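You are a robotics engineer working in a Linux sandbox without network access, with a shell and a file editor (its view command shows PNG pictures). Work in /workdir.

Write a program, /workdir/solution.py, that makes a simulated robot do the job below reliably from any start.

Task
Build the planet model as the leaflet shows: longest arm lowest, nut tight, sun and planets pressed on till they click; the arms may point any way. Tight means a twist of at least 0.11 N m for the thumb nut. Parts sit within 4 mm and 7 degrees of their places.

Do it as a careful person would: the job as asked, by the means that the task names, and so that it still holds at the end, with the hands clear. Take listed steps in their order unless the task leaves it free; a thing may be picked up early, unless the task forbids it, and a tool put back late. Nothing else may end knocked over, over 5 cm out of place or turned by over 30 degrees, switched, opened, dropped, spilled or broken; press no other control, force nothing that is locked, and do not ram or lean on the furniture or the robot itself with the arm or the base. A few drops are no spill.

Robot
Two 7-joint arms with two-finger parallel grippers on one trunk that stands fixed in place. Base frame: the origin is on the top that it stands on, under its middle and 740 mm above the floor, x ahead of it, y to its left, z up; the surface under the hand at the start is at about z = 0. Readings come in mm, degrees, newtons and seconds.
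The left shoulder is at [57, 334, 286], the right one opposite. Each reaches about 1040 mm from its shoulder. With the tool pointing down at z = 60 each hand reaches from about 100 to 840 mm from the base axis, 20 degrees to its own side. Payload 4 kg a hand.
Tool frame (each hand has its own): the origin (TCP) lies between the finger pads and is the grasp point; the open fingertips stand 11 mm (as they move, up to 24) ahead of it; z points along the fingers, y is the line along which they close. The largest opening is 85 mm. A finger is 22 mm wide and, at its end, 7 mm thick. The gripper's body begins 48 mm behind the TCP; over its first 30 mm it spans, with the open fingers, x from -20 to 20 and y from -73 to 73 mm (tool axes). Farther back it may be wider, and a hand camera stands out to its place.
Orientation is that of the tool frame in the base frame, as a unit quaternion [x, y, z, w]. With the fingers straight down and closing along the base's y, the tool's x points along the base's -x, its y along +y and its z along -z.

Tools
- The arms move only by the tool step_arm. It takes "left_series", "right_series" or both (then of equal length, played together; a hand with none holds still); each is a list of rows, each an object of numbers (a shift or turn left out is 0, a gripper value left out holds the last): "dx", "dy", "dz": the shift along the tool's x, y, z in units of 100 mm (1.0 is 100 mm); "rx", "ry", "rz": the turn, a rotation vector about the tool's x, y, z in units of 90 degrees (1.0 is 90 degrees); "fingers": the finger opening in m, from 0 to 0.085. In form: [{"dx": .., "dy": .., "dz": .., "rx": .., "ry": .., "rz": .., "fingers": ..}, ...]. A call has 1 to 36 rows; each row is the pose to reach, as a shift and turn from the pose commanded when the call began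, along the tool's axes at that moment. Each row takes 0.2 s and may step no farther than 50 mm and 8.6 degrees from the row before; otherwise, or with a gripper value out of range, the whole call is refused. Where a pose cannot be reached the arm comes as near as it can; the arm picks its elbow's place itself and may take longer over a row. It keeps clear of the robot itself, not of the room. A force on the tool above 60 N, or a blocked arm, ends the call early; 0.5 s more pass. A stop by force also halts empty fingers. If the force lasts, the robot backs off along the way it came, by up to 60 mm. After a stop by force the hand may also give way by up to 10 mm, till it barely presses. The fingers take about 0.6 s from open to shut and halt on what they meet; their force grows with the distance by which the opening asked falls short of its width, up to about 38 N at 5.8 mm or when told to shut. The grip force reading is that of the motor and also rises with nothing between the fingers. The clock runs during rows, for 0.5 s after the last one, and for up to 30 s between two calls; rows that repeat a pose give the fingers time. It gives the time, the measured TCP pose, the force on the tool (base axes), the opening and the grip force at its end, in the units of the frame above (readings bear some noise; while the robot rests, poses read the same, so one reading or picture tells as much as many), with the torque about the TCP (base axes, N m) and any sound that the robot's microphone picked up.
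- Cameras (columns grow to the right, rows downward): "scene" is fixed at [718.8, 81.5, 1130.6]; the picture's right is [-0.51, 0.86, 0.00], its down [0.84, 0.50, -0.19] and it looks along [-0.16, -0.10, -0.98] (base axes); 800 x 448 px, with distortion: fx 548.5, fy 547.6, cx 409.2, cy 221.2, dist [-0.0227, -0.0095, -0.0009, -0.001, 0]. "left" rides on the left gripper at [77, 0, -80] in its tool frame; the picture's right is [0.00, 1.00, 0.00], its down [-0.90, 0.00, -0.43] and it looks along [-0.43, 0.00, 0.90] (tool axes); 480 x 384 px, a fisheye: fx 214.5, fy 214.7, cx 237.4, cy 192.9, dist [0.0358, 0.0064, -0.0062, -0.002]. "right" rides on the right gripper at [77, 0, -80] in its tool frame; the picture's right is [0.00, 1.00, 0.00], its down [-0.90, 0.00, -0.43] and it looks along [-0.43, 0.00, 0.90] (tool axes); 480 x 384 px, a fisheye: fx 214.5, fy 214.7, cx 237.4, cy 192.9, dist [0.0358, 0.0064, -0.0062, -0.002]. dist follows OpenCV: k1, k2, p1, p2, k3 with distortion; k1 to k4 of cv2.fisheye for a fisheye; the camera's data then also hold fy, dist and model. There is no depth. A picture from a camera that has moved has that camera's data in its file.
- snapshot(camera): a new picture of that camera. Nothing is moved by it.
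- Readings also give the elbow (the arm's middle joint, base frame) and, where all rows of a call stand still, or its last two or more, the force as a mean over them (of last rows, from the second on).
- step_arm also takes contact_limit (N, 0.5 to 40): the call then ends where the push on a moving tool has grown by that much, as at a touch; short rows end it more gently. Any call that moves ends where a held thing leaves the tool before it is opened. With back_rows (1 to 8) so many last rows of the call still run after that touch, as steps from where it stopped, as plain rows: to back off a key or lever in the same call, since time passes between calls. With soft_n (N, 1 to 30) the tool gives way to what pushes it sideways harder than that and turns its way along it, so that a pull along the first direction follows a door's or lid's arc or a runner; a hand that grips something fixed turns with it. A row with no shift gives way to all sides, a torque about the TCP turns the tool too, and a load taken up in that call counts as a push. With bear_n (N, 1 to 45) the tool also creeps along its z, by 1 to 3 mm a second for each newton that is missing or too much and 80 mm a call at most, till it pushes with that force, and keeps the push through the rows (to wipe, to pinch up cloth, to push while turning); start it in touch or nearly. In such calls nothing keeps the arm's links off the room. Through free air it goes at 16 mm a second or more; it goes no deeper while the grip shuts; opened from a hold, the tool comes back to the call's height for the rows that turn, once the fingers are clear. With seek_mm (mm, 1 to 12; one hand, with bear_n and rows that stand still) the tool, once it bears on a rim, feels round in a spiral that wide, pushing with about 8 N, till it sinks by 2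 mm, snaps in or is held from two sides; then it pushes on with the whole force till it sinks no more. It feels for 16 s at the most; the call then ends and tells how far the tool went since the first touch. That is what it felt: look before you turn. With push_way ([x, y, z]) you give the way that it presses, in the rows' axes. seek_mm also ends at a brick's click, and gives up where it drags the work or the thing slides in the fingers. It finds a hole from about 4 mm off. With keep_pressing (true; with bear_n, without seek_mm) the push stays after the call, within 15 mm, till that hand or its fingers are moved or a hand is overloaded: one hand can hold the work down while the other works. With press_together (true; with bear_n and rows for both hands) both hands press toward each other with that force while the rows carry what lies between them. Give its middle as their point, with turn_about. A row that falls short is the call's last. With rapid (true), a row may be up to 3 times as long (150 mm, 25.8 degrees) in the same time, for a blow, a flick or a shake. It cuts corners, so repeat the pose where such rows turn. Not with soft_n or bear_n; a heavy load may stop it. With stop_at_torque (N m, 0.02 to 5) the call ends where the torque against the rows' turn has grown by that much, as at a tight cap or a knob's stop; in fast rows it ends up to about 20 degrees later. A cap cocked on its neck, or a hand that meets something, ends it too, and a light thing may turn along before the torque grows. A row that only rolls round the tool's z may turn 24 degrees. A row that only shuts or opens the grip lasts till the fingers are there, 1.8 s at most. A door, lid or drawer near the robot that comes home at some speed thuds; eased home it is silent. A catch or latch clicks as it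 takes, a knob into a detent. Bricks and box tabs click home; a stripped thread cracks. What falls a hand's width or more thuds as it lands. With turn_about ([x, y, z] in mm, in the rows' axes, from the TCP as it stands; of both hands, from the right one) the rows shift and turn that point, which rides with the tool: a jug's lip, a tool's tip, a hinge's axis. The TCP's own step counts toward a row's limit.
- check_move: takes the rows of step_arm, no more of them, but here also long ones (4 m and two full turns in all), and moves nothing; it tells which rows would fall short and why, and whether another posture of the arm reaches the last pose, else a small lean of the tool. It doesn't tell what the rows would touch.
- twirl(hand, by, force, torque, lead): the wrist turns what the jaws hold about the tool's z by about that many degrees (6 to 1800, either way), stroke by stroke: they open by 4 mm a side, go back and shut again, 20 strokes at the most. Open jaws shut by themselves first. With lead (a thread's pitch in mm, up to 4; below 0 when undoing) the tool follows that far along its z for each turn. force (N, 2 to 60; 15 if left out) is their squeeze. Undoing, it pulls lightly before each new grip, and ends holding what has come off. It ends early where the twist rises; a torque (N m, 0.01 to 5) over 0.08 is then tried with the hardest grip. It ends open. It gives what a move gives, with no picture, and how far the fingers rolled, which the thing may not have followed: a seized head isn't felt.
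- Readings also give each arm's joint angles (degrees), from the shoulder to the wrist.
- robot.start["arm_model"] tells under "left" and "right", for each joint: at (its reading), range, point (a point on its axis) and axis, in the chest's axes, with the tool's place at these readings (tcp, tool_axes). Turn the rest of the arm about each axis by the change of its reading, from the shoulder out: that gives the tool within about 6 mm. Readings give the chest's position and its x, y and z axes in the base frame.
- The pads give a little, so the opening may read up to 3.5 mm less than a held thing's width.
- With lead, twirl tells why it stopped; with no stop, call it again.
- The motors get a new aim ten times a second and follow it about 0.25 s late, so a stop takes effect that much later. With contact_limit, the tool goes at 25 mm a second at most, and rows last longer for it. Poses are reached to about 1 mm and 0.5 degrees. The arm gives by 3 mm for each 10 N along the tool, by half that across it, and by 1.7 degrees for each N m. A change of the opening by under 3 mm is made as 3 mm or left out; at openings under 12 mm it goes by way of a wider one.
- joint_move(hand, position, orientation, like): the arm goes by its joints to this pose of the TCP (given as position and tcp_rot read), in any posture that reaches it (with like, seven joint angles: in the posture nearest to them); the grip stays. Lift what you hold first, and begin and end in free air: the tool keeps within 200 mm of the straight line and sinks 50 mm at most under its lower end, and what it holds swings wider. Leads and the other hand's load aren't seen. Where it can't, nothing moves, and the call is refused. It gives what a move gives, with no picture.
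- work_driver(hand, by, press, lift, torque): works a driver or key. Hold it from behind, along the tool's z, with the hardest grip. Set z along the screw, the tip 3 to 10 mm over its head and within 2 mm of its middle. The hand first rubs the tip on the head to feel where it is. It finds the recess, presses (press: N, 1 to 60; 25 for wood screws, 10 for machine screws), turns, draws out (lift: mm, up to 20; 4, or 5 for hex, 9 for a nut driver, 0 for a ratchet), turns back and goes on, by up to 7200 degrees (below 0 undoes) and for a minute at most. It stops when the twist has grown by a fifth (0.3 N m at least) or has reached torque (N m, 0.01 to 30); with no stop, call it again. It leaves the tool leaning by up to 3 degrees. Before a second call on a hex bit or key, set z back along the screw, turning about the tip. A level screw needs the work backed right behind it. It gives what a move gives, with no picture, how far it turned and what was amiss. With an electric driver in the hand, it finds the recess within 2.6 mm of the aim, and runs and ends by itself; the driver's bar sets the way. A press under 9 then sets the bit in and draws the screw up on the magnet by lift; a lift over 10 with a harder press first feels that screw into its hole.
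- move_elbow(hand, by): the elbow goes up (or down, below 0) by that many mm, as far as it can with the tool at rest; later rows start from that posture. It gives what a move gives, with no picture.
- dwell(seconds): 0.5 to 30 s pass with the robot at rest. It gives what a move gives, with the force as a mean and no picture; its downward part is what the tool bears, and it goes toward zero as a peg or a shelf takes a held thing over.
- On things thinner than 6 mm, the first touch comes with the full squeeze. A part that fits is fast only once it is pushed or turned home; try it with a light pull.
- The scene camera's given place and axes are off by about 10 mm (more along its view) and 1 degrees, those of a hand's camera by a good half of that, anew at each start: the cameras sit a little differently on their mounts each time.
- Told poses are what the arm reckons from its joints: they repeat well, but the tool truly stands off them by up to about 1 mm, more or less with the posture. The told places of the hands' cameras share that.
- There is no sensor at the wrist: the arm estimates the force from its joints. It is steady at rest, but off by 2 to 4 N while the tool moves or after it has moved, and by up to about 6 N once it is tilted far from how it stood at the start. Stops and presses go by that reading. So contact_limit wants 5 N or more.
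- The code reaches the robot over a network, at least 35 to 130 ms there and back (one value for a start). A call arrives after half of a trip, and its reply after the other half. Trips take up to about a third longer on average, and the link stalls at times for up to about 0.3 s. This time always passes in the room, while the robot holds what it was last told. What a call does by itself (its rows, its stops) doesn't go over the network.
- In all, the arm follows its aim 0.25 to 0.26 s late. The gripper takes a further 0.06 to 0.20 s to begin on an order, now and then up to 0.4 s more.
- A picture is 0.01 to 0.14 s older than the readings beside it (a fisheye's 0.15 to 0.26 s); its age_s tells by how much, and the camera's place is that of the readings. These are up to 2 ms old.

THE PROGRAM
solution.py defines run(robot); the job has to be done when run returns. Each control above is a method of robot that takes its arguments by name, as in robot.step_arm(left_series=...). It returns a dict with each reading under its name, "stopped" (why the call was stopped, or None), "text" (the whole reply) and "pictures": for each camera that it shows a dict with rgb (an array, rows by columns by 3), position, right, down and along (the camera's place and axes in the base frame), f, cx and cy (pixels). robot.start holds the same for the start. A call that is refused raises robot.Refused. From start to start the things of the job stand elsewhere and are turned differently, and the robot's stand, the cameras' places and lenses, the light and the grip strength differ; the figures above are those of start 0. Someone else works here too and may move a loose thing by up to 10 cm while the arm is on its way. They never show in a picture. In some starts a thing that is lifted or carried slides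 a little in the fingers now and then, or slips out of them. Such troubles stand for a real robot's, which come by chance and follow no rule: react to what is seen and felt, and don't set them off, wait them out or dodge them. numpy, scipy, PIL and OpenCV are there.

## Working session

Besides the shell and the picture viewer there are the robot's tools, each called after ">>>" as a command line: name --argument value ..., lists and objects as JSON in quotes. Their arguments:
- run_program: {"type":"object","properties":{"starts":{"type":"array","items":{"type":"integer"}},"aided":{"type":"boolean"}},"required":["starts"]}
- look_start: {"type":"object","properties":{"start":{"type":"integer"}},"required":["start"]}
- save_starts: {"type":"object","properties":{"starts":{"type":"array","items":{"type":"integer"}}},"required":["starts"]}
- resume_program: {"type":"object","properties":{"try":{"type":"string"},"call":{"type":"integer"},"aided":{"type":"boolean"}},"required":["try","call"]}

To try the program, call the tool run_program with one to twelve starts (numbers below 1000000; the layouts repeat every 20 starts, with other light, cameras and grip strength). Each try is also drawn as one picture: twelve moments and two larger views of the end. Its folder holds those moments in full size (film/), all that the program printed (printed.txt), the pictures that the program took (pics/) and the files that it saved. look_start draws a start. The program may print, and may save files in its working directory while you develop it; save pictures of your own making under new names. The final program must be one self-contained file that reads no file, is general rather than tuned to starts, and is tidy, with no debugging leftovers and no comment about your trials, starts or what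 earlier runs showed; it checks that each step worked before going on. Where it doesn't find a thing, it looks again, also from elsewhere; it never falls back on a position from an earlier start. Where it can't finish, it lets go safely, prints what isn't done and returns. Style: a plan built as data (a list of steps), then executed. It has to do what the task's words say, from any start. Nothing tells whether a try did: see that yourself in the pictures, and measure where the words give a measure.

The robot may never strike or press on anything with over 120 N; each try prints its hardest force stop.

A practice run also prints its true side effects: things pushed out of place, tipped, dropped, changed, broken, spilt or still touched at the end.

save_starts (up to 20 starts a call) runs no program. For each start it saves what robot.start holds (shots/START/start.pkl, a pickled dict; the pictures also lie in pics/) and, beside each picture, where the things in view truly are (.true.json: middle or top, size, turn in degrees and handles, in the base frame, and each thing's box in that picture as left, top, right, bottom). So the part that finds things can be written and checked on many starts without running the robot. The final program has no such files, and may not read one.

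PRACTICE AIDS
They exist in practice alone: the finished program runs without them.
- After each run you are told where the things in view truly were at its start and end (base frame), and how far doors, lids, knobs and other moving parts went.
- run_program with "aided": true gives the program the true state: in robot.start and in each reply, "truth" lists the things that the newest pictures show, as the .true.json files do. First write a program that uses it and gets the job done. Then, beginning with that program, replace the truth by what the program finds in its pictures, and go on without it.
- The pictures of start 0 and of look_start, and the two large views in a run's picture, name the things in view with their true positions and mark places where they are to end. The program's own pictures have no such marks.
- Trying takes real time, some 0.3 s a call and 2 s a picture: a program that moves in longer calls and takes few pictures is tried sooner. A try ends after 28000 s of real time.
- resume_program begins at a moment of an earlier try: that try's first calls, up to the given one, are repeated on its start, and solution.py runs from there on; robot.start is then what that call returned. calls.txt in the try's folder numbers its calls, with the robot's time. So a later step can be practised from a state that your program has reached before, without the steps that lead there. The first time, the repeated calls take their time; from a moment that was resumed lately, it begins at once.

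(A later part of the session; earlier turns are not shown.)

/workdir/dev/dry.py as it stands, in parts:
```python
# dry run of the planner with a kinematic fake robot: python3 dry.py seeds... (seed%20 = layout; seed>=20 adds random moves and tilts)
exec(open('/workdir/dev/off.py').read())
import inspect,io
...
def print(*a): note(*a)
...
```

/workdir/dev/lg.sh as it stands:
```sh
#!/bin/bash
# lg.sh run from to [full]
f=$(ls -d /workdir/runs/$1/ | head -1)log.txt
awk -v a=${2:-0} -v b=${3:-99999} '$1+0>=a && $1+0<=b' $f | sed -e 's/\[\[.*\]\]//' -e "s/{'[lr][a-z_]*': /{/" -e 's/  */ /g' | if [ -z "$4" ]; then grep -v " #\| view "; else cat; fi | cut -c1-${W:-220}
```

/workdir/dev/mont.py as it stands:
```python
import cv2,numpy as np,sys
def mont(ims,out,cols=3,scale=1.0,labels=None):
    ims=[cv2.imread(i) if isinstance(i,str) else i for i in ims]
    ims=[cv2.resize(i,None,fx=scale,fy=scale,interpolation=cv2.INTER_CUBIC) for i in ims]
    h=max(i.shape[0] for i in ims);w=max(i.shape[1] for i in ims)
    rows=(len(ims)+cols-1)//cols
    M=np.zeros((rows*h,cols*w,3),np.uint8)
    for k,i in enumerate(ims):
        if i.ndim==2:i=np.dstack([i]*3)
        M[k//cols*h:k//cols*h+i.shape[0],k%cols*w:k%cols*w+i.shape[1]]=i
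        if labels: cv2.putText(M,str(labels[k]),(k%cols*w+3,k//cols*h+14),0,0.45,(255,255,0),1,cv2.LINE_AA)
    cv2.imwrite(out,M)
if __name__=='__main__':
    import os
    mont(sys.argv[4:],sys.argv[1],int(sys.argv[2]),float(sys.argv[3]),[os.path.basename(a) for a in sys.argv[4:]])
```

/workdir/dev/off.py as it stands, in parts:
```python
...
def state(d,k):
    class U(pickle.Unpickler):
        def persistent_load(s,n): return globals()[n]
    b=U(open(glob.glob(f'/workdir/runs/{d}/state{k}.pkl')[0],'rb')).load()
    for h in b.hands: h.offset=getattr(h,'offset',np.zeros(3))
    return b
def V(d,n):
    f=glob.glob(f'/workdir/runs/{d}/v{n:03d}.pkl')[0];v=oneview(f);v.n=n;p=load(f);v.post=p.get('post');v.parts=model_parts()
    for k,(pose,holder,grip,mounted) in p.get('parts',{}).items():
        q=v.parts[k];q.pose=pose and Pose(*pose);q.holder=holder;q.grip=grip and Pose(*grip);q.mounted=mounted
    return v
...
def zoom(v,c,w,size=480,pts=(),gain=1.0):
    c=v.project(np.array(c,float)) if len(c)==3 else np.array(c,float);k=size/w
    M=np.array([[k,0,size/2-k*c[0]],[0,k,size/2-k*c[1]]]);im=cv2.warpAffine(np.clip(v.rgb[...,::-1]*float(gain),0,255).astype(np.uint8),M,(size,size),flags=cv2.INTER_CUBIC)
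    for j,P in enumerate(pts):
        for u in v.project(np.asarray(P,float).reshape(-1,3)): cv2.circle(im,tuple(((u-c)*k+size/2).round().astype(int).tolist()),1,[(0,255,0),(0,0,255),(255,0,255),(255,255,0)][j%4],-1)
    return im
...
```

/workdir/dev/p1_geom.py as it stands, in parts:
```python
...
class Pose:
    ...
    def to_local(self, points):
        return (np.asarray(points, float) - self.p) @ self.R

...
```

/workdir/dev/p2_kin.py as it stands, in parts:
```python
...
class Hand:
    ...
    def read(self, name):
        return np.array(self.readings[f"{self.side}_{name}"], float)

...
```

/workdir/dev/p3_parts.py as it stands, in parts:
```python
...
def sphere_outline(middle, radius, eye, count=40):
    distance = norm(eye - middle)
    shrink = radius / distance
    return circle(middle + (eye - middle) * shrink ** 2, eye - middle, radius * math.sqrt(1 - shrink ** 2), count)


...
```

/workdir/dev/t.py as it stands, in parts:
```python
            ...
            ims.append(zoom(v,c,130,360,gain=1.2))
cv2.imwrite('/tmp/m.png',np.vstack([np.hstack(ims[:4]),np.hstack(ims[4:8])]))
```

```bash
cd /workdir/dev; ./lg.sh 035_start134 1313 1700 | grep  "pick\|set_down\|choose_grasp\|inspect_socket Mercury ->\|PRINT" | cut -c1-190 | head -40; cat > /tmp/n5.py <<'EOF'
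exec(open('/workdir/dev/off.py').read())
ims=[]
for d,n,p in [('035_start134',n,[815.5,219.5,7.3]) for n in (99,100,103,104,109,110,111,112)]:
    v=V(d,n);p=np.array(p)
    im=zoom(v,p,70,360,gain=1.5,pts=[sphere_outline(p,7.3,v.eye,20)[0]]);cv2.putText(im,f'{d} v{n}',(3,14),0,0.5,(0,255,0));ims.append(im)
cv2.imwrite('/tmp/m.png',np.vstack([np.hstack(ims[i:i+4]) for i in range(0,len(ims),4)]))
b=state('035_start134',11);print(b.room.bench.to_local([815.5,219.5,0]),b.room.board)
EOF
python3 /tmp/n5.py && echo ok
```

```text
1313 = choose_grasp Mercury -> None (2.5s)
1313 = choose_grasp Mercury -> None (2.3s)
1313 PRINT there is no room to take Mercury
1326 > pick Mercury
1326 = choose_grasp Mercury -> None (2.7s)
1341 = choose_grasp Mercury -> [146.12 left <[816.1 218.5 34.4] tilt170@-30 x@-30> 14.60] (2.2s)
1354 = pick Mercury -> None <[-6. 0. 22.5] tilt108@27 x@-50>14.4 (5.7s)
1380 = inspect_socket Mercury -> None <[-6.4 0. 21.8] tilt156@-38 x@102> (0.5s)
1380 > set_down Mercury
1380 = choose_grasp Mercury -> [11.85 right <[ 407.5 -207.1 33.8] tilt180@0 x@-19> 14.60] (0.6s)
1410 = set_down Mercury -> None <[ 407.6 -207.6 15.4] tilt2@-22 x@-161> (2.3s)
1410 > pick Mercury
1410 = choose_grasp Mercury -> [11.59 right <[ 407.6 -207.6 33.8] tilt180@0 x@-22> 14.60] (0.0s)
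1427 = choose_grasp Mercury -> [3.67 right <[ 407.5 -210.3 33.5] tilt180@0 x@15> 14.60] (0.4s)
1435 = pick Mercury -> None <[-0.4 0. 19.1] tilt180@-83 x@15>14.8 (1.1s)
1455 = inspect_socket Mercury -> None <[-0.1 -0. 19.8] tilt180@-83 x@15> (0.5s)
1490 PRINT done: press Mercury on
1490 > pick Venus
1490 = choose_grasp Venus -> [13.66 left <[754.8 330. 26.8] tilt180@0 x@-146> 17.20] (0.0s)
1511 = choose_grasp Venus -> [138.09 left <[746. 339.6 22.5] tilt120@-45 x@-45> 17.20] (0.4s)
1528 = pick Venus -> None <[-3.7 0. 17.6] tilt82@160 x@81>17.6 (1.3s)
1550 > set_down Venus
1550 = choose_grasp Venus -> [85.12 right <[ 403.2 -212.7 35.8] tilt160@52 x@52> 17.20] (0.4s)
1550 = choose_grasp Venus -> [74.73 left <[ 413.7 -199.1 35.3] tilt135@-128 x@-128> 17.20] (0.4s)
1550 = choose_grasp Venus -> [89.89 right <[ 404.5 -207.5 34.5] tilt170@-173 x@7> 17.20] (1.0s)
1550 = choose_grasp Venus -> [92.89 right <[ 382.7 -231.9 33.7] tilt180@0 x@-131> 17.20] (0.7s)
1550 = choose_grasp Venus -> [73.41 left <[ 391.1 -223.5 30.4] tilt120@-135 x@-135> 17.20] (0.4s)
1550 = choose_grasp Venus -> [87.53 left <[ 375.7 -232.4 35.8] tilt160@4 x@-176> 17.20] (0.6s)
1550 = choose_grasp Venus -> [90.30 left <[ 353.3 -212.4 35.8] tilt160@49 x@49> 17.20] (0.5s)
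1550 = choose_grasp Venus -> [75.58 right <[ 363.4 -200.9 35.5] tilt148@-131 x@49> 17.20] (0.5s)
1550 = choose_grasp Venus -> [86.67 left <[ 351. -207.6 35.8] tilt160@4 x@4> 17.20] (0.4s)
1550 = choose_grasp Venus -> [77.21 right <[ 327.1 -176.8 35.5] tilt148@-42 x@138> 17.20] (0.4s)
1550 = choose_grasp Venus -> [87.77 left <[ 328.5 -187.6 35.8] tilt160@48 x@48> 17.20] (0.5s)
1550 = choose_grasp Venus -> [86.47 left <[ 337.9 -177.2 35.8] tilt160@-132 x@-132> 17.20] (1.0s)
1550 = choose_grasp Venus -> [91.39 left <[ 328.3 -236.9 35.8] tilt160@45 x@45> 17.20] (0.6s)
1550 = choose_grasp Venus -> [74.43 left <[ 340.4 -224.6 35.3] tilt135@-135 x@-135> 17.20] (0.4s)
1550 = choose_grasp Venus -> [87.76 left <[ 326.2 -232. 35.8] tilt160@0 x@0> 17.20] (0.4s)
1550 = choose_grasp Venus -> [94.17 right <[ 358. -256.6 33.7] tilt180@0 x@-134> 17.20] (0.7s)
1550 = choose_grasp Venus -> [63.29 left <[ 366.3 -248.3 30.4] tilt120@-135 x@-135> 17.20] (0.3s)
1593 = set_down Venus -> None <[ 358.6 -255.8 16.5] tilt82@46 x@115> (14.0s)
[ 77.12002018 401.54198382   0.        ] [154.72465515 398.67648315   8.        ]
ok
```

View /tmp/m.png

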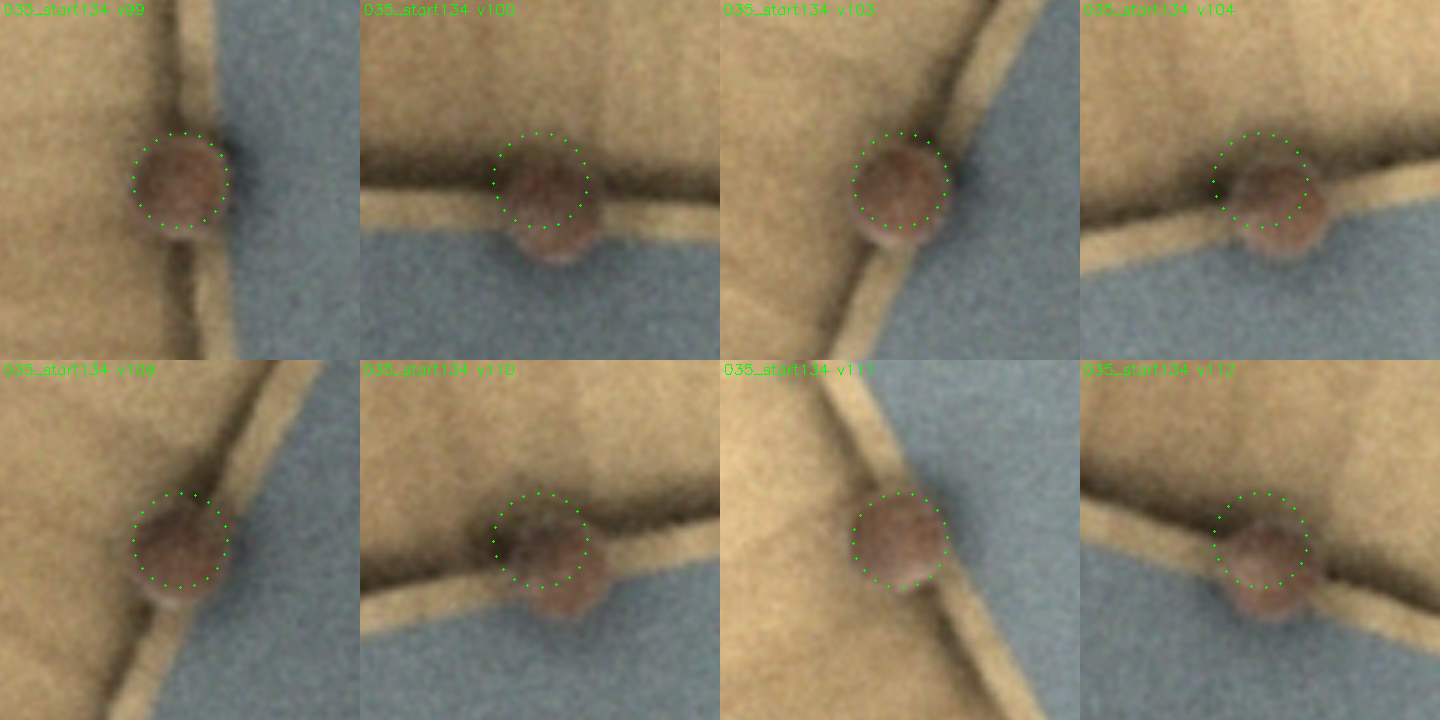

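```bash
cd /workdir/dev; ls; wc -l p*.py; cat build.sh; cat p1_geom.py
```

```text
ba.py
build.sh
cals.pkl
crop.py
devhelp.py
dial.py
dry.py
dry.sh
e0.py
e1.py
e2.py
e3.py
e4.py
e5.py
e6.py
e7.py
e8.py
ed1.py
ed10.py
ed11.py
ed2.py
ed3.py
ed4.py
ed5.py
ed6.py
ed7.py
ed8.py
ed9.py
gridv.py
lg.sh
lib0.py
mkstates.py
mont.py
off.py
old
p1_geom.py
p2_kin.py
p3_parts.py
p4_view.py
p5_room.py
p6_model.py
p7_shop.py
p8_skills.py
p9_build.py
pr.sh
pt.py
resume.json
show.py
states.pkl
sub.py
t.py
t1.py
t2.py
t3.py
t4.py
t5.py
t6.py
t7.py
t8.py
t_kin.py
tdet.py
tinsp.py
vis.py
   118 p1_geom.py
   193 p2_kin.py
    74 p3_parts.py
   186 p4_view.py
   154 p5_room.py
   374 p6_model.py
   199 p7_shop.py
   288 p8_skills.py
   478 p9_build.py
    19 pt.py
  2083 total
#!/bin/bash
cd /workdir; cat $(ls dev/p[0-9]*_*.py | sort -V) dev/devhelp.py dev/$1 > solution.py; python3 -m py_compile solution.py
import collections
import contextlib
import copy
import itertools
import math

import cv2
import numpy as np
from scipy import ndimage
from scipy.optimize import least_squares
from scipy.spatial.transform import Rotation

UP = np.array([0.0, 0.0, 1.0])
POINTING_DOWN = np.diag([1.0, -1.0, -1.0])


class Trouble(Exception):
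    """A step did not work out; the message says what was seen or felt."""


# ---------------------------------------------------------------- geometry (mm, degrees)

def norm(v):
    return float(np.linalg.norm(v))


def unit(v):
    v = np.asarray(v, float)
    return v / (np.linalg.norm(v, axis=-1, keepdims=True) + 1e-12)


def turn(rotvec):
    """Rotation matrix of a rotation vector."""
    x, y, z = rotvec
    size = math.sqrt(x * x + y * y + z * z)
    if size < 1e-9:
        return np.eye(3)
    k = np.array([[0, -z, y], [z, 0, -x], [-y, x, 0]]) / size
    return np.eye(3) + math.sin(math.radians(size)) * k + (1 - math.cos(math.radians(size))) * k @ k


def rotvec_of(R):
    return Rotation.from_matrix(R).as_rotvec(degrees=True)


def turned(a, b):
    """The angle between two orientations."""
    return math.degrees(math.acos(min(1.0, max(-1.0, (np.vdot(a, b) - 1) / 2))))


def angle_between(a, b):
    return math.degrees(math.atan2(norm(np.cross(a, b)), float(np.dot(a, b))))


def turn_onto(a, b):
    """The smallest rotation that takes direction a to direction b."""
    axis = np.cross(a, b)
    if norm(axis) < 1e-9:
        axis = across(a)[0]
    return turn(unit(axis) * angle_between(a, b))


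def across(axis):
    """Two unit vectors at right angles to an axis and to each other."""
    axis = unit(axis)
    u = unit(np.cross([0.0, 1.0, 0.0] if abs(axis[1]) < 0.9 else [1.0, 0.0, 0.0], axis))
    return u, np.cross(axis, u)


def wrap(angle):
    return (angle + 180.0) % 360.0 - 180.0


def heading(angle):
    return np.array([math.cos(math.radians(angle)), math.sin(math.radians(angle)), 0.0])


def bearing(v):
    return math.degrees(math.atan2(v[1], v[0]))


def at_height(p, z):
    return np.array([p[0], p[1], z], float)


def tool_axes(yaw, pitch=0.0, roll=0.0):
    """A tool pointing down with its camera towards yaw; pitch swings the fingers to the camera's side."""
    return turn(UP * yaw) @ POINTING_DOWN @ turn([roll, 0, 0]) @ turn([0, pitch, 0])


def yaw_of(R):
    """Where the tool's camera would face if the tool were set pointing down."""
    return bearing((turn_onto(R[:, 2], -UP) @ R)[:, 0])


class Pose:
    def __init__(self, p, R=None):
        self.p = np.array(p, float)
        self.R = np.eye(3) if R is None else np.array(R, float)

    def __matmul__(self, other):
        return Pose(self.p + self.R @ other.p, self.R @ other.R)

    def inverse(self):
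        return Pose(-self.R.T @ self.p, self.R.T)

    def to_world(self, points):
        return np.asarray(points, float) @ self.R.T + self.p

    def to_local(self, points):
        return (np.asarray(points, float) - self.p) @ self.R

    def shifted(self, by):
        return Pose(self.p + by, self.R)


def backed(pose, by):
    return pose.shifted(-by * pose.R[:, 2])
```

```bash
cd /workdir/dev; cat p2_kin.py p3_parts.py
```

```text
# ---------------------------------------------------------------- the robot's arms

UPPER_ARM, FOREARM = 421.0, 314.5
ELBOW_SWING = 2.6  # mm that the elbow may swing out for each degree that the tool turns


class Linkage:
    """One arm's joints, for telling beforehand what it reaches with its elbow up."""

    def __init__(self, start, side):
        model = start["arm_model"][side]
        chest = Pose(start["chest position"], np.array(start["chest axes"]).T)
        self.zero = np.array(model["at"], float)
        self.limits = np.array(model["range"], float)
        self.limits[4:6] = (-120, 120), (6, self.limits[5, 1])  # the wrist is never to flip over
        self.points = chest.to_world(model["point"])
        self.axes = unit(np.array(model["axis"]) @ chest.R.T)
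        u, _, vt = np.linalg.svd(chest.R @ np.array(model["tool_axes"]).T)
        self.tool = Pose(chest.to_world(model["tcp"]), u @ vt)
        self.column = at_height(self.points[0], 0.0)
        self.hand_length = (self.tool.p - self.points[5]) @ self.tool.R[:, 2]

    def forward(self, q):
        """The tool's pose, and each joint's point and axis."""
        R, t = np.eye(3), np.zeros(3)
        points, axes = np.empty((7, 3)), np.empty((7, 3))
        for i in range(7):
            points[i], axes[i] = R @ self.points[i] + t, R @ self.axes[i]
            R = R @ turn(self.axes[i] * (q[i] - self.zero[i]))
            t = points[i] - R @ self.points[i]
        return Pose(t, R) @ self.tool, points, axes

    def middle_line(self, q):
        """Points along the arm from above the shoulder on; the last five are past the wrist, the camera among them."""
        tool, joints, _ = self.forward(q)
        return np.concatenate([np.linspace(joints[1], joints[3], 5)[2:], np.linspace(joints[3], joints[5], 6),
                               np.linspace(joints[5], tool.p, 5)[1:], [tool.to_world([50, 0, -130])]])

    def slack(self, q):
        """How many degrees are left to the nearest joint limit; a nearly straight elbow counts as one."""
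        return min((q - self.limits[:, 0]).min(), (self.limits[:, 1] - q).min(), (q[3] - 12.0) / 2)

    def solve(self, pose):
        """The joint angles of the elbow-up posture for a pose, or None where the arm is too short or too long."""
        wrist = backed(pose, self.hand_length).p
        aim = wrist - at_height(self.column, self.points[1][2])
        for _ in range(3):
            span = norm(aim)
            if not 180.0 < span < UPPER_ARM + FOREARM:
                return None
            raised, inner = (math.degrees(math.acos((UPPER_ARM ** 2 + b ** 2 - c ** 2) / (2 * UPPER_ARM * b)))
                             for b, c in ((span, FOREARM), (FOREARM, span)))
            q = np.array([self.axes[0][2] * bearing(aim), angle_between(UP, aim) - raised, 0, 180 - inner, 0, 0, 0])
            straight, _, axes = self.forward(q)
            aim += wrist - backed(straight, self.hand_length).p
        hinge = np.cross(straight.R[:, 2], pose.R[:, 2])
        q[4] = math.degrees(math.atan2(axes[4] @ np.cross(axes[5], hinge), axes[5] @ hinge))
        q[5] = angle_between(straight.R[:, 2], pose.R[:, 2])
        q[6] = rotvec_of(turn(-axes[5] * q[5]) @ turn(-axes[4] * q[4]) @ pose.R @ straight.R.T) @ axes[6]
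        return q


class Hand:
    """Moves one hand along straight lines and keeps its newest readings."""

    def __init__(self, robot, side, readings):
        self.robot, self.side, self.readings, self.offset = robot, side, readings, np.zeros(3)
        self.links, self.aim, self.sounds = Linkage(robot.start, side), self.pose, ""
        self.tool_from_camera, self.mount_error, self.mat_tone = None, np.zeros(6), np.array([4.55, -0.07, 0.02])

    def read(self, name):
        return np.array(self.readings[f"{self.side}_{name}"], float)

    @property
    def pose(self):
        return Pose(self.read("position") + self.offset, Rotation.from_quat(self.read("tcp_rot")).as_matrix())

    @property
    def gap(self):
        return float(self.read("finger_gap"))

    def call(self, control, **arguments):
        try:
            reply = getattr(self.robot, control)(**arguments)
        except self.robot.Refused as refusal:
            raise Trouble(f"{control} was refused: {refusal}") from refusal
        self.readings.update({name: value for name, value in reply.items() if name in self.readings})
        self.sounds += f" {reply.get('heard', '')}"
        if "hand" in arguments:
            self.aim = self.pose
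        return reply

    def play(self, poses, gap=None, **options):
        """Rows count from the pose last commanded; the aim, our reckoning of it, is drawn towards the readings."""
        rows = []
        for pose in poses:
            numbers = np.r_[self.aim.to_local(pose.p) / 100, rotvec_of(self.aim.R.T @ pose.R) / 90].round(6)
            rows.append(dict(zip(("dx", "dy", "dz", "rx", "ry", "rz"), map(float, numbers))))
            if gap is not None:
                rows[-1]["fingers"] = float(np.clip(gap, 0, 85)) / 1000
        reply = self.call("step_arm", **{f"{self.side}_series": rows}, **options)
        last, now = poses[-1], self.pose
        if reply["stopped"] or "bear_n" in options or norm(now.p - last.p) > 1.5:
            self.aim = now
        else:
            self.aim = Pose(last.p + 0.35 * (now.p - last.p), turn(0.35 * rotvec_of(now.R @ last.R.T)) @ last.R)
        return reply

    def between(self, a, b, stride):
        """Poses from a to b: in a straight line if that is short and needs hardly a turn, else as the joints turn evenly."""
        shift, spin = b.p - a.p, rotvec_of(b.R @ a.R.T)
        ends = [None] if norm(shift[:2]) < 165 and norm(spin) < 10 else [self.links.solve(a), self.links.solve(b)]

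        def poses(count):
            if any(q is None for q in ends):
                return [Pose(a.p + t * shift, turn(t * spin) @ a.R) for t in np.linspace(0, 1, count + 1)]
            return [self.links.forward(q)[0] for q in np.linspace(*ends, count + 1)]

        longest = max(max(norm(y.p - x.p) / stride, turned(x.R, y.R) / 7.6) for x, y in itertools.pairwise(poses(8)))
        return poses(max(1, math.ceil(8 * longest)))[1:-1] + [b]

    def path(self, goals):
        poses = []
        for goal in goals:
            poses += self.between(poses[-1] if poses else self.pose, goal, 45.0)
        return poses

    def elbow_drift(self):
        """How far the elbow has swung away from its highest place."""
        q = self.links.solve(self.pose)
        return 0.0 if q is None else norm(self.read("elbow") - self.links.forward(q)[1][3])

    def move(self, *goals, gap=None, leeway=None):
        """Go through the goals in free air. Turns swing the elbow out; it is raised before that exceeds the leeway."""
        poses = self.path(goals)
        while poses:
            count = math.ceil(len(poses) / math.ceil(len(poses) / 36))
            if leeway is not None:
                swing = ELBOW_SWING * np.cumsum([turned(a.R, b.R) for a, b in zip([self.pose] + poses, poses[:count])])
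                if self.elbow_drift() > max(leeway - swing[-1], 35):
                    self.call("move_elbow", hand=self.side, by=200)
                count = max(min(count, 3), np.searchsorted(swing, leeway - self.elbow_drift(), "right"))
            reply, end = self.play(poses[:count], gap), poses[count - 1]
            if not reply["stopped"] and norm(self.pose.p - end.p) > 3:
                reply = self.play(self.path([end, end]), gap)
            if reply["stopped"] or norm(self.pose.p - end.p) > 6:
                raise Trouble(f"the {self.side} hand did not get there: {reply['stopped'] or 'out of reach'}")
            poses = poses[count:]

    def settle(self, goal, within=0.5):
        """Go to a pose exactly. The joints stick in small steps, so a miss is mended by coming in anew."""
        self.move(goal)
        for _ in range(3):
            if norm((self.pose.p - goal.p) * (1, 1, 0.5)) > within:
                self.move(backed(goal, 4), goal)

    def swing_to(self, goal):
        """Go by the joints into the elbow-up posture of a pose."""
        q = self.links.solve(goal)
        if q is None:
            raise Trouble(f"the {self.side} hand does not reach {goal.p.round()}")
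        self.call("joint_move", hand=self.side, position=(goal.p - self.offset).tolist(),
                  orientation=Rotation.from_matrix(goal.R).as_quat().tolist(), like=q.tolist())

    def straighten(self):
        """Go back into the elbow-up posture if the wrist has flipped over."""
        q = self.links.solve(self.pose)
        if q is not None and self.links.slack(q) > 0 and self.read("joint angles")[5] < 0:
            self.swing_to(self.pose)

    def look(self):
        self.call("dwell", seconds=0.5)
        return View(self, self.call("snapshot", camera=self.side)["pictures"][self.side])

    def fingers(self, gap, rows=1):
        return self.play([self.aim] * rows, gap)

    def feel(self, goal, limit, stride=4.0):
        """Go slowly towards a pose until something pushes back."""
        return self.play(self.between(self.aim, goal, max(stride, norm(goal.p - self.aim.p) / 34)), contact_limit=limit)

    def bear_down(self, force, **options):
        return self.play([self.aim] * 4, bear_n=force, push_way=(-UP @ self.aim.R).tolist(), **options)

    def ease_off(self):
        """Rise till the tool no longer bears down on anything."""
        for _ in range(8):
            force = self.read("ft_force")[2]
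            if force > 3.5:
                self.play([self.aim.shifted(UP * 0.35 * (force - 1))] * 2)
                self.aim = self.pose

# ---------------------------------------------------------------- the gripper's shape, in tool axes

def tip_reach(gap):
    """How far the fingertips stand ahead of the TCP at this opening."""
    return math.sqrt(57.4 ** 2 - (gap / 2 - 5.5) ** 2) - 33.4


def gripper_boxes(gap):
    """Rows of (x0, y0, z0, x1, y1, z1); the first four are the pads."""
    tip, inner = tip_reach(gap), gap / 2
    finger = [(-11, inner, tip - 5, 11, inner + 7, tip), (-11, inner, tip - 37, 11, inner + 13, tip - 5),
              (-19, inner, -35, 19, inner + 33, tip - 37), (-20, 14, -90, 20, 65 + 0.14 * gap, -35)]
    both = [box for x0, y0, z0, x1, y1, z1 in finger for box in ((x0, y0, z0, x1, y1, z1), (x0, -y1, z0, x1, -y0, z1))]
    body = [(-20, -20, -90, 20, 20, -48), (-38, -42, -180, 38, 42, -88), (-55, -25, -121, -29, 25, -84),
            (37, -10, -123, 62, 10, -102), (59, -22, -115, 97, 22, -83), (37, -55, -178, 85, 55, -130),
            (-46, -46, -355, 46, 46, -180)]
    return np.array(both + body, float)


def box_points(boxes):
    """The corners and the middles of the edges and faces of each box."""
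    share = np.array(list(itertools.product((0, 0.5, 1), repeat=3)))
    return boxes[:, None, :3] + share * (boxes[:, None, 3:] - boxes[:, None, :3])


def box_distance(points, low, high):
    outside = np.maximum(low - points, points - high)
    return np.linalg.norm(np.maximum(outside, 0), axis=-1) + np.minimum(outside.max(-1), 0)


# ---------------------------------------------------------------- outlines: (points, directions along the edge)

def circle(middle, axis, radius, count=48):
    u, v = across(axis)
    angles = np.linspace(0, 2 * np.pi, count, endpoint=False)[:, None]
    return middle + radius * (np.cos(angles) * u + np.sin(angles) * v), np.cos(angles) * v - np.sin(angles) * u


def arc(middle, axis, radius, towards, span, count):
    v = unit(np.cross(axis, towards))
    u = np.cross(v, unit(axis))
    angles = np.radians(np.linspace(-span, span, count))[:, None]
    return middle + radius * (np.cos(angles) * u + np.sin(angles) * v), np.cos(angles) * v - np.sin(angles) * u


def line(a, b, count):
    a, b = np.asarray(a, float), np.asarray(b, float)
    return a + ((np.arange(count) + 0.5) / count)[:, None] * (b - a), np.tile(unit(b - a), (count, 1))


def joined(*outlines):
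    return tuple(np.concatenate(column) for column in zip(*outlines))


def sphere_outline(middle, radius, eye, count=40):
    distance = norm(eye - middle)
    shrink = radius / distance
    return circle(middle + (eye - middle) * shrink ** 2, eye - middle, radius * math.sqrt(1 - shrink ** 2), count)


def rod_outline(a, b, radius, eye, count):
    side = radius * unit(np.cross(np.subtract(b, a), eye - np.asarray(a, float)))
    return joined(line(a + side, b + side, count), line(a - side, b - side, count))


def drum_outline(radius, half_height, hole, eye):
    """A short cylinder about z with a hole: the face that is seen and the near edge of the other, or its side."""
    face, off = UP * math.copysign(half_height, eye[2]), math.hypot(eye[0], eye[1])
    near = [arc(end, UP, radius, eye, 0.85 * math.degrees(math.acos(radius / off)), 16) for end in (-face, face) if off > 1.5 * radius]
    sides = [rod_outline(face, -face, radius, eye, 8)] if abs(eye[2]) < off else []
    if abs(eye[2]) < 0.35 * off:
        return joined(*near, *sides)
    return joined(circle(face, UP, radius), circle(face, UP, hole, 20), *near[:1], *sides)
```

```bash
cd /workdir/dev; cat p4_view.py p5_room.py
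```

```text
# ---------------------------------------------------------------- pictures

def tone_of(rgb):
    """Log brightness, redness and blueness; shade changes only the first."""
    logs = np.log(rgb + 6.0)
    return np.stack([logs.mean(-1), logs[..., 0] - logs[..., 1], logs[..., 2] - logs[..., 1]], -1)


def whole_numbers(values):
    return np.round(values).astype(int).tolist()


def sample(image, pixels, outside=0):
    flat = np.clip(pixels, -9, 9999).reshape(-1, pixels.shape[-2], 2).astype(np.float32)
    values = cv2.remap(image, flat, None, cv2.INTER_LINEAR, borderValue=(outside,) * 3)
    return values.reshape(pixels.shape[:-1] + image.shape[2:])


class View:
    """A picture of a hand's camera, with the gripper and the lens's dark corners blanked out."""

    thin_lines = False

    def __init__(self, hand, picture):
        u, _, vt = np.linalg.svd(np.column_stack([picture["right"], picture["down"], picture["along"]]))
        self.hand, self.gap, self.told = hand, hand.gap, Pose(picture["position"], u @ vt)
        hand.tool_from_camera = hand.tool_from_camera or self.told.inverse() @ hand.pose
        self.focal, self.middle = np.array([picture["f"], picture["fy"]]), np.array([picture["cx"], picture["cy"]])
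        self.bend = np.r_[picture["dist"][::-1], 1.0]
        self.rgb = np.ascontiguousarray(picture["rgb"], np.uint8)
        self.shown = np.zeros(self.rgb.shape[:2], np.uint8)
        cv2.circle(self.shown, whole_numbers(self.middle), int(1.08 * self.focal[0]), 255, -1)
        for box in box_points(gripper_boxes(hand.gap)[:9]):
            cv2.fillConvexPoly(self.shown, cv2.convexHull(self.project(self.tool.to_world(box)).round().astype(np.int32)), 0)

    @property
    def tool(self):
        return self.told.shifted(self.hand.offset) @ self.hand.tool_from_camera

    def camera(self, mount_error=None):
        error = self.hand.mount_error if mount_error is None else mount_error
        return self.told.shifted(self.hand.offset) @ Pose(error[:3], turn(error[3:]))

    @property
    def eye(self):
        return self.camera().p

    def project(self, points, mount_error=None):
        q = self.camera(mount_error).to_local(points)
        off = np.hypot(q[..., 0], q[..., 1]) + 1e-9
        angle = np.minimum(np.arctan2(off, q[..., 2]), 1.5)
        return q[..., :2] * (angle * np.polyval(self.bend, angle ** 2) / off)[..., None] * self.focal + self.middle

    def rays(self, pixels):
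        m = (np.asarray(pixels, float) - self.middle) / self.focal
        bent = angle = np.hypot(m[..., 0], m[..., 1]) + 1e-9
        for _ in range(6):
            angle = bent / np.polyval(self.bend, angle ** 2)
        return np.concatenate([m * (np.sin(angle) / bent)[..., None], np.cos(angle)[..., None]], -1) @ self.camera().R.T

    def colours(self, pixels):
        """NaN where they are blanked out."""
        return np.where(sample(self.shown, pixels)[..., None] == 255, sample(self.rgb, pixels), np.float32("nan"))

    def tones(self, points):
        """The tone seen at each point against that of the board's mat."""
        return tone_of(self.colours(self.project(points))) - self.hand.mat_tone

    def variant(self, **changes):
        twin = copy.copy(self)
        vars(twin).update(changes)
        return twin

    def without(self, balls):
        """The view with what these balls (x, y, z, radius) cover blanked out."""
        shown, local = self.shown.copy(), self.camera().to_local(balls[:, :3])
        balls, local = balls[local[:, 2] > 10], local[local[:, 2] > 10]
        radii = 1.1 * self.focal[0] * balls[:, 3] / np.linalg.norm(local, axis=1) + 1
        for pixel, radius in zip(whole_numbers(self.project(balls[:, :3])), whole_numbers(radii)):
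            cv2.circle(shown, pixel, radius, 0, -1)
        return self.variant(shown=shown)

    def uncovered(self):
        return self.variant(shown=np.full_like(self.shown, 255))

    def trace(self, points, directions, reach):
        """For each point of an outline the clearest edge (or thin light line) within reach pixels across it."""
        pixels = self.project(points)
        along = unit(self.project(points + 0.1 * directions) - pixels)
        normals = np.stack([-along[:, 1], along[:, 0]], -1)
        steps = np.arange(-reach - 2, reach + 2.01, 0.25)
        strips = pixels[:, None] + steps[:, None] * normals[:, None]
        colours = sum(self.colours(strips + shift * along[:, None]) for shift in (-0.8, 0, 0.8)) / 3
        slope = ndimage.gaussian_filter1d(colours, 2.4, axis=1, order=2 if self.thin_lines else 1, truncate=3)
        strength = -16 * slope[..., :2].sum(-1) if self.thin_lines else 4 * np.linalg.norm(slope, axis=-1)
        strength = np.nan_to_num(strength)[:, 7:-7]
        before, peak, after = strength[:, :-2], strength[:, 1:-1], strength[:, 2:]
        merit = peak * ((peak > before) & (peak >= after) & (before * after > 0)) / (1 + (steps[8:-8] / reach) ** 2)
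        rows, best = np.arange(len(points)), merit.argmax(1)
        a, b, c = before[rows, best], peak[rows, best], after[rows, best]
        offset = steps[8:-8][best] + 0.25 * np.clip((a - c) / (2 * (a - 2 * b + c) - 1e-6), -1, 1)
        weight = np.clip((merit[rows, best] - 2.5) / 10, 0, 1)
        return pixels + offset[:, None] * normals, normals, np.where(np.isnan(colours[:, len(steps) // 2, 0]), np.nan, weight)


def fit_outline(views, outline, guess, spread, reaches=(5, 3, 2)):
    """Adjust the numbers that outline(numbers, view) depends on till it lies on the edges in all views.

    Returns them and the share of the visible outline that met an edge."""
    numbers = guess = np.array(guess, float)

    def misses(trial):
        return np.concatenate([((view.project(outline(trial, view)[0]) - pixels) * normals).sum(1)
                               for view, (pixels, normals, _) in zip(views, traces)])

    for reach in reaches:
        traces = [view.trace(*outline(numbers, view), reach) for view in views]
        weight = np.concatenate([trace[2] for trace in traces])
        visible, weight = ~np.isnan(weight), np.nan_to_num(weight)
        for softness in (0.5 * reach, 0.3 * reach, 0.2 * reach):
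            miss = misses(numbers)
            J = np.column_stack([(misses(numbers + 0.02 * step) - miss) / 0.02 for step in np.eye(len(guess))])
            trust = weight / (1 + (miss / softness) ** 2)
            prior = 1 / np.square(spread) * np.ones(len(guess))
            numbers = numbers - np.linalg.solve(J.T @ (J * trust[:, None]) + np.diag(prior),
                                                J.T @ (trust * miss) + prior * (numbers - guess))
    met = np.sqrt(weight) / (1 + (misses(numbers) / 0.9) ** 4)
    return numbers, met.sum() / max(visible.sum(), 0.4 * len(visible))


def fit_pose(views, outline, pose, spread, reaches=(5, 3, 2), axes=np.eye(3)):
    """Shift and turn a pose along these axes till its outline fits; outline(eye) is in the pose's own frame.

    A seventh spread tells by how many per cent the outline may seem too large or too small."""
    shapes = {view: outline(pose.to_local(view.eye)) for view in views}

    def moved(numbers):
        return Pose(pose.p + axes @ numbers[:3], turn(axes @ numbers[3:6]) @ pose.R)

    def placed(numbers, view):
        trial = moved(numbers)
        return trial.to_world(shapes[view][0] * (1 + numbers[6:].sum() / 100)), shapes[view][1] @ trial.R.T

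    numbers, quality = fit_outline(views, placed, np.zeros(len(spread)), spread, reaches)
    return moved(numbers), quality


def best_views(views, point, count):
    """The views that show a point most steeply and from nearest."""
    around = circle(point, UP, 10, 8)[0]
    merit = [unit(view.eye - point)[2] ** 4 / norm(view.eye - point) * np.isfinite(view.tones(around)).mean() ** 2 for view in views]
    return [views[i] for i in np.argsort(merit)[::-1][:count] if merit[i] >= 0.15 * max(merit)]


def plan_grid(frame, low, high, step, z):
    """Points of a level grid in a frame; the first index runs along its x."""
    x, y = np.meshgrid(np.arange(low[0], high[0], step), np.arange(low[1], high[1], step), indexing="ij")
    return frame.to_world(np.stack([x, y, np.full_like(x, z, float)], -1))


def plan_picture(views, grid, reach=450.0):
    """The tones on a level grid, mostly from the views that look down on it steeply and from near by."""
    tones, weights = np.zeros(grid.shape, np.float32), np.zeros(grid.shape[:2], np.float32)
    for view in views:
        near = np.abs(grid[..., :2] - view.eye[:2]).max(-1) < reach
        window = np.ix_(near.any(1), near.any(0))
        if near.any():
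            seen, sight = view.tones(grid[window]), view.eye - grid[window]
            weight = (unit(sight)[..., 2] ** 10 / np.square(sight).sum(-1)) * np.isfinite(seen[..., 0])
            tones[window] += np.nan_to_num(seen) * weight[..., None]
            weights[window] += weight
    return tones / np.where(weights > 0, weights, np.nan)[..., None]


def likeness(tones, tone, spread):
    """1 where the tones are this one, falling to 0; 0 where nothing was seen."""
    return np.nan_to_num(np.exp(-0.5 * np.square((tones - tone) / spread).sum(-1) ** 2 / 4)).astype(np.float32)


def ring_mean(image, inner, outer):
    """The mean over a ring (radii in pixels) about each pixel."""
    span = np.arange(-math.ceil(outer), math.ceil(outer) + 1)
    radius = np.hypot(span[:, None], span)
    kernel = (np.clip(outer + 0.5 - radius, 0, 1) - (np.clip(inner + 0.5 - radius, 0, 1) if inner else 0)).astype(np.float32)
    return cv2.filter2D(image, -1, kernel / kernel.sum(), borderType=cv2.BORDER_CONSTANT)

# ---------------------------------------------------------------- the room: table, board, leaflet

WOOD, WOOD_SPREAD = (0.1, 0.25, -0.31), (0.35, 0.06, 0.08)
BOARD_TOP, BOARD_RIM = 8.0, 7.0
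LEAFLET_WIDTH, LEAFLET_LENGTH, LEAFLET_LEAN = 430.0, 305.0, 30.0
DIAL_RADIUS, DIAL_TOP, DIAL_RINGS = 85.0, 25.8, (57.4, 78.2)
FIRST_SEAT, POST_TOP, PIN_TOP = 28.0, 140.0, 116.0


def find_dial(views):
    """The middle of the dial, which is darker and bluer than the mat and has a brass boss; or None."""
    best, middle = 0.45, None
    for view in views:
        grid = plan_grid(Pose(at_height(view.eye, 0)), (-650, -650), (650, 650), 4, DIAL_TOP)
        tones = view.tones(grid)
        seen = (~np.isnan(tones)).astype(np.float32)
        boss, face, mat = (ring_mean(np.nan_to_num(tones), *ring) / np.maximum(ring_mean(seen, *ring), 0.3)
                           for ring in ((0, 6), (8, 20), (24, 29)))
        score = np.clip([(face - mat)[..., 2] / 0.25, (mat - face)[..., 0] / 0.25, (mat - boss)[..., 2] / 0.75], 0, 1.2)
        score = score.prod(0) ** (1 / 2) * unit(view.eye - grid)[..., 2] ** 0.5 * ring_mean(seen, 0, 20)[..., 0]
        if score.max() > best:
            best, middle = score.max(), grid.reshape(-1, 3)[score.argmax()]
    return middle if middle is None else at_height(middle, 0)


def balance_colours(hand, views, dial):
    """Take the mat round the dial as the measure for a camera's brightness and colour cast."""
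    ring = joined(*(circle(dial + UP * BOARD_TOP, UP, radius, 90) for radius in (105, 115, 125)))[0]
    tones = np.concatenate([view.tones(ring) for view in views])
    if np.isfinite(tones[:, 0]).sum() > 60:
        hand.mat_tone = hand.mat_tone + np.nanmedian(tones, 0)


def dial_rings(middle):
    return joined(*(circle(middle + UP * DIAL_TOP, UP, radius, 72) for radius in DIAL_RINGS))


def fit_dial(views, middle, rise=0.01):
    """The dial's middle from its two gold rings, and how well they fit."""
    views = [view.variant(thin_lines=True) for view in views]
    return fit_outline(views, lambda p, view: dial_rings(p), middle, (20, 20, rise), (5, 4, 3, 2))


def find_pad(views, side):
    """Where the root of the light strip on a pad's side is, and the pixel at which it is seen."""
    view = views[0]
    root = Pose(view.tool.to_world([11, side * (view.gap / 2 + 3.9), tip_reach(view.gap) - 38.0]), view.tool.R)
    grid = plan_grid(root @ Pose((0, 0, 0), [[0, 0, 1], [1, 0, 0], [0, 1, 0]]), (-14, -12), (14, 32), 0.1, 0)
    light = sample(np.min([view.rgb for view in views], 0).mean(-1, dtype=np.float32), view.project(grid))
    across_strip, along_strip = np.gradient(cv2.GaussianBlur(light, (0, 0), 3))
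    long_edges = cv2.blur(across_strip, (180, 1), anchor=(0, 0))
    score = np.roll(long_edges, 26, 0).clip(0) * np.roll(-long_edges, -26, 0).clip(0) * cv2.blur(along_strip, (1, 36)).clip(0)
    score[:40] = score[-40:] = score[:, 240:] = 0
    return root.p, view.project(grid.reshape(-1, 3)[score.argmax()])


def fit_mount(hand, views):
    """Find how a camera sits on its mount and how far the hand is off its told height, so that the views of
    the dial and of the pads all agree. Returns the dial's middle."""
    sightings = []
    for view in views:
        rough = find_dial([view])
        if rough is not None:
            middle, quality = fit_dial([view], rough, rise=20)
            if quality > 0.5:
                sightings.append((view, view.camera().to_local(middle + UP * DIAL_TOP)))
    if len(sightings) < 3:
        raise Trouble(f"the {hand.side} camera does not see the dial well enough")

    def disagreement(numbers, pads):
        mount, middle = numbers[:6], numbers[6:]
        dial = [view.camera(mount).to_world(local) - middle - UP * DIAL_TOP for view, local in sightings]
        pixels = [views[0].project(root, mount) - pixel for root, pixel in pads]
        return np.r_[np.ravel(np.divide(dial, (0.35, 0.35, 0.8))), np.ravel(pixels) / 0.25,
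                     mount / (5, 5, 9, 0.6, 0.6, 0.6), middle[2] / 1.5]

    numbers = np.zeros(9)
    for sides in ((), (1, -1), (1, -1)):
        numbers = least_squares(disagreement, numbers, loss="soft_l1", f_scale=2, args=([find_pad(views, side) for side in sides],)).x
        hand.mount_error = numbers[:6]
    hand.offset, hand.aim = hand.offset - UP * numbers[8], hand.aim.shifted(-UP * numbers[8])
    return at_height(numbers[6:], 0)


class Room:
    """The fixed things. The bench frame lies under the board's middle, x away from the robot, y along the board."""

    def __init__(self, views, dial, columns):
        self.columns = np.array(columns)
        self.find_board(views, dial)
        grid = plan_grid(self.bench, (-600, -900), (400, 900), 2.5, 0.0)
        self.find_table(self.bench.to_local(grid), likeness(plan_picture(views, grid), WOOD, WOOD_SPREAD))
        self.find_leaflet(views)

    def find_board(self, views, dial):
        grid = plan_grid(Pose(dial), (-650, -650), (650, 650), 2.5, BOARD_TOP)
        mat = (cv2.blur(likeness(plan_picture(views, grid), (0, 0, 0), (0.3, 0.06, 0.06)), (3, 3)) > 0.5).astype(np.uint8)
        _, labels = cv2.connectedComponents(cv2.morphologyEx(mat, cv2.MORPH_OPEN, np.ones((5, 5), np.uint8)))
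        near = np.linalg.norm(grid - dial, axis=-1) < DIAL_RADIUS + 45
        touching = np.bincount(labels[near & (labels > 0)])
        if not touching.any():
            raise Trouble("the board is not to be seen")
        points = grid[np.isin(labels, np.flatnonzero(touching > 0.1 * touching.max()))][:, :2]
        middle, size, angle = cv2.minAreaRect(points.astype(np.float32))
        front = heading(angle + (90 if size[0] > size[1] else 0))
        self.bench = Pose(at_height(middle, 0), turn(UP * bearing(front * np.sign(front[:2] @ middle))))
        self.board = np.array([min(size) / 2 + BOARD_RIM + 1, max(size) / 2 + BOARD_RIM + 1, BOARD_TOP])

    def find_table(self, grid, wood):
        """How far the wooden top was seen to go; walls may stand beyond its ends."""
        wooden = cv2.morphologyEx((wood > 0.5).astype(np.uint8), cv2.MORPH_OPEN, np.ones((9, 9), np.uint8))
        _, labels = cv2.connectedComponents(wooden)
        beside = (np.abs(grid[..., :2]) < self.board[:2] + 30).all(-1) & (labels > 0)
        points = grid[np.isin(labels, labels[beside])][:, :2]
        self.table = np.array([np.minimum(points.min(0, initial=0), -self.board[:2]),
                               np.maximum(points.max(0, initial=0), self.board[:2])])
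        columns = self.bench.to_local(self.columns)[:, 1]
        self.walls = min(self.table[0, 1], columns.min() - 200), max(self.table[1, 1], columns.max() + 100)

    def find_leaflet(self, views):
        """The leaflet's lower edge: a straight stretch of paper of its width, with wood before and beside it."""
        best, width = -np.inf, int(LEAFLET_WIDTH / 2.5)
        for angle in np.arange(-12, 12.1, 1.5):
            frame = self.bench @ Pose((-self.board[0], 0, 0), turn(UP * angle))
            grid = plan_grid(frame, (-220, -520), (30, 520), 2.5, 0.0)
            tones = plan_picture(views, grid)
            paper = likeness(tones, (0.1, 0.06, -0.05), (0.6, 0.08, 0.09)) - likeness(tones, WOOD, WOOD_SPREAD)
            inside, longer = cv2.blur(paper, (width, 5)), cv2.blur(paper, (width + 40, 5))
            beside = (longer * (width + 40) - inside * width) / 40
            score = (inside - 0.4 * beside)[:-5] - inside[5:]
            if score.max() > best:
                row, column = np.unravel_index(score.argmax(), score.shape)
                best, self.leaflet = score.max(), Pose(grid[row + 3, column], frame.R @ turn([0, -LEAFLET_LEAN, 0]))

    def leaflet_filling(self):
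        spots = itertools.product(np.arange(-LEAFLET_WIDTH / 2 + 6, LEAFLET_WIDTH / 2, 11), np.arange(6, LEAFLET_LENGTH, 11))
        points = self.leaflet.to_world([(0, y, z) for y, z in spots])
        return np.column_stack([points, np.full(len(points), 8.0)])

    def floor_height(self, points, margin=0.0):
        return BOARD_TOP * (np.abs(self.bench.to_local(points)[..., :2]) < self.board[:2] + margin).all(-1)

    def floor_distance(self, points):
        return np.minimum(points[..., 2], box_distance(self.bench.to_local(points), -self.board, self.board))

    def wall_distance(self, points):
        """The distance to the leaflet, the walls and the robot's own columns."""
        along = self.bench.to_local(points)[..., 1]
        sheet = box_distance(self.leaflet.to_local(points), np.array([-250, -LEAFLET_WIDTH / 2, -40]),
                             np.array([0, LEAFLET_WIDTH / 2, LEAFLET_LENGTH]))
        column = np.linalg.norm(points[..., None, :2] - self.columns[:, :2], axis=-1).min(-1) - 62
        return np.minimum.reduce([sheet, along - self.walls[0], self.walls[1] - along,
                                  np.maximum(column, points[..., 2] - 350)])
```

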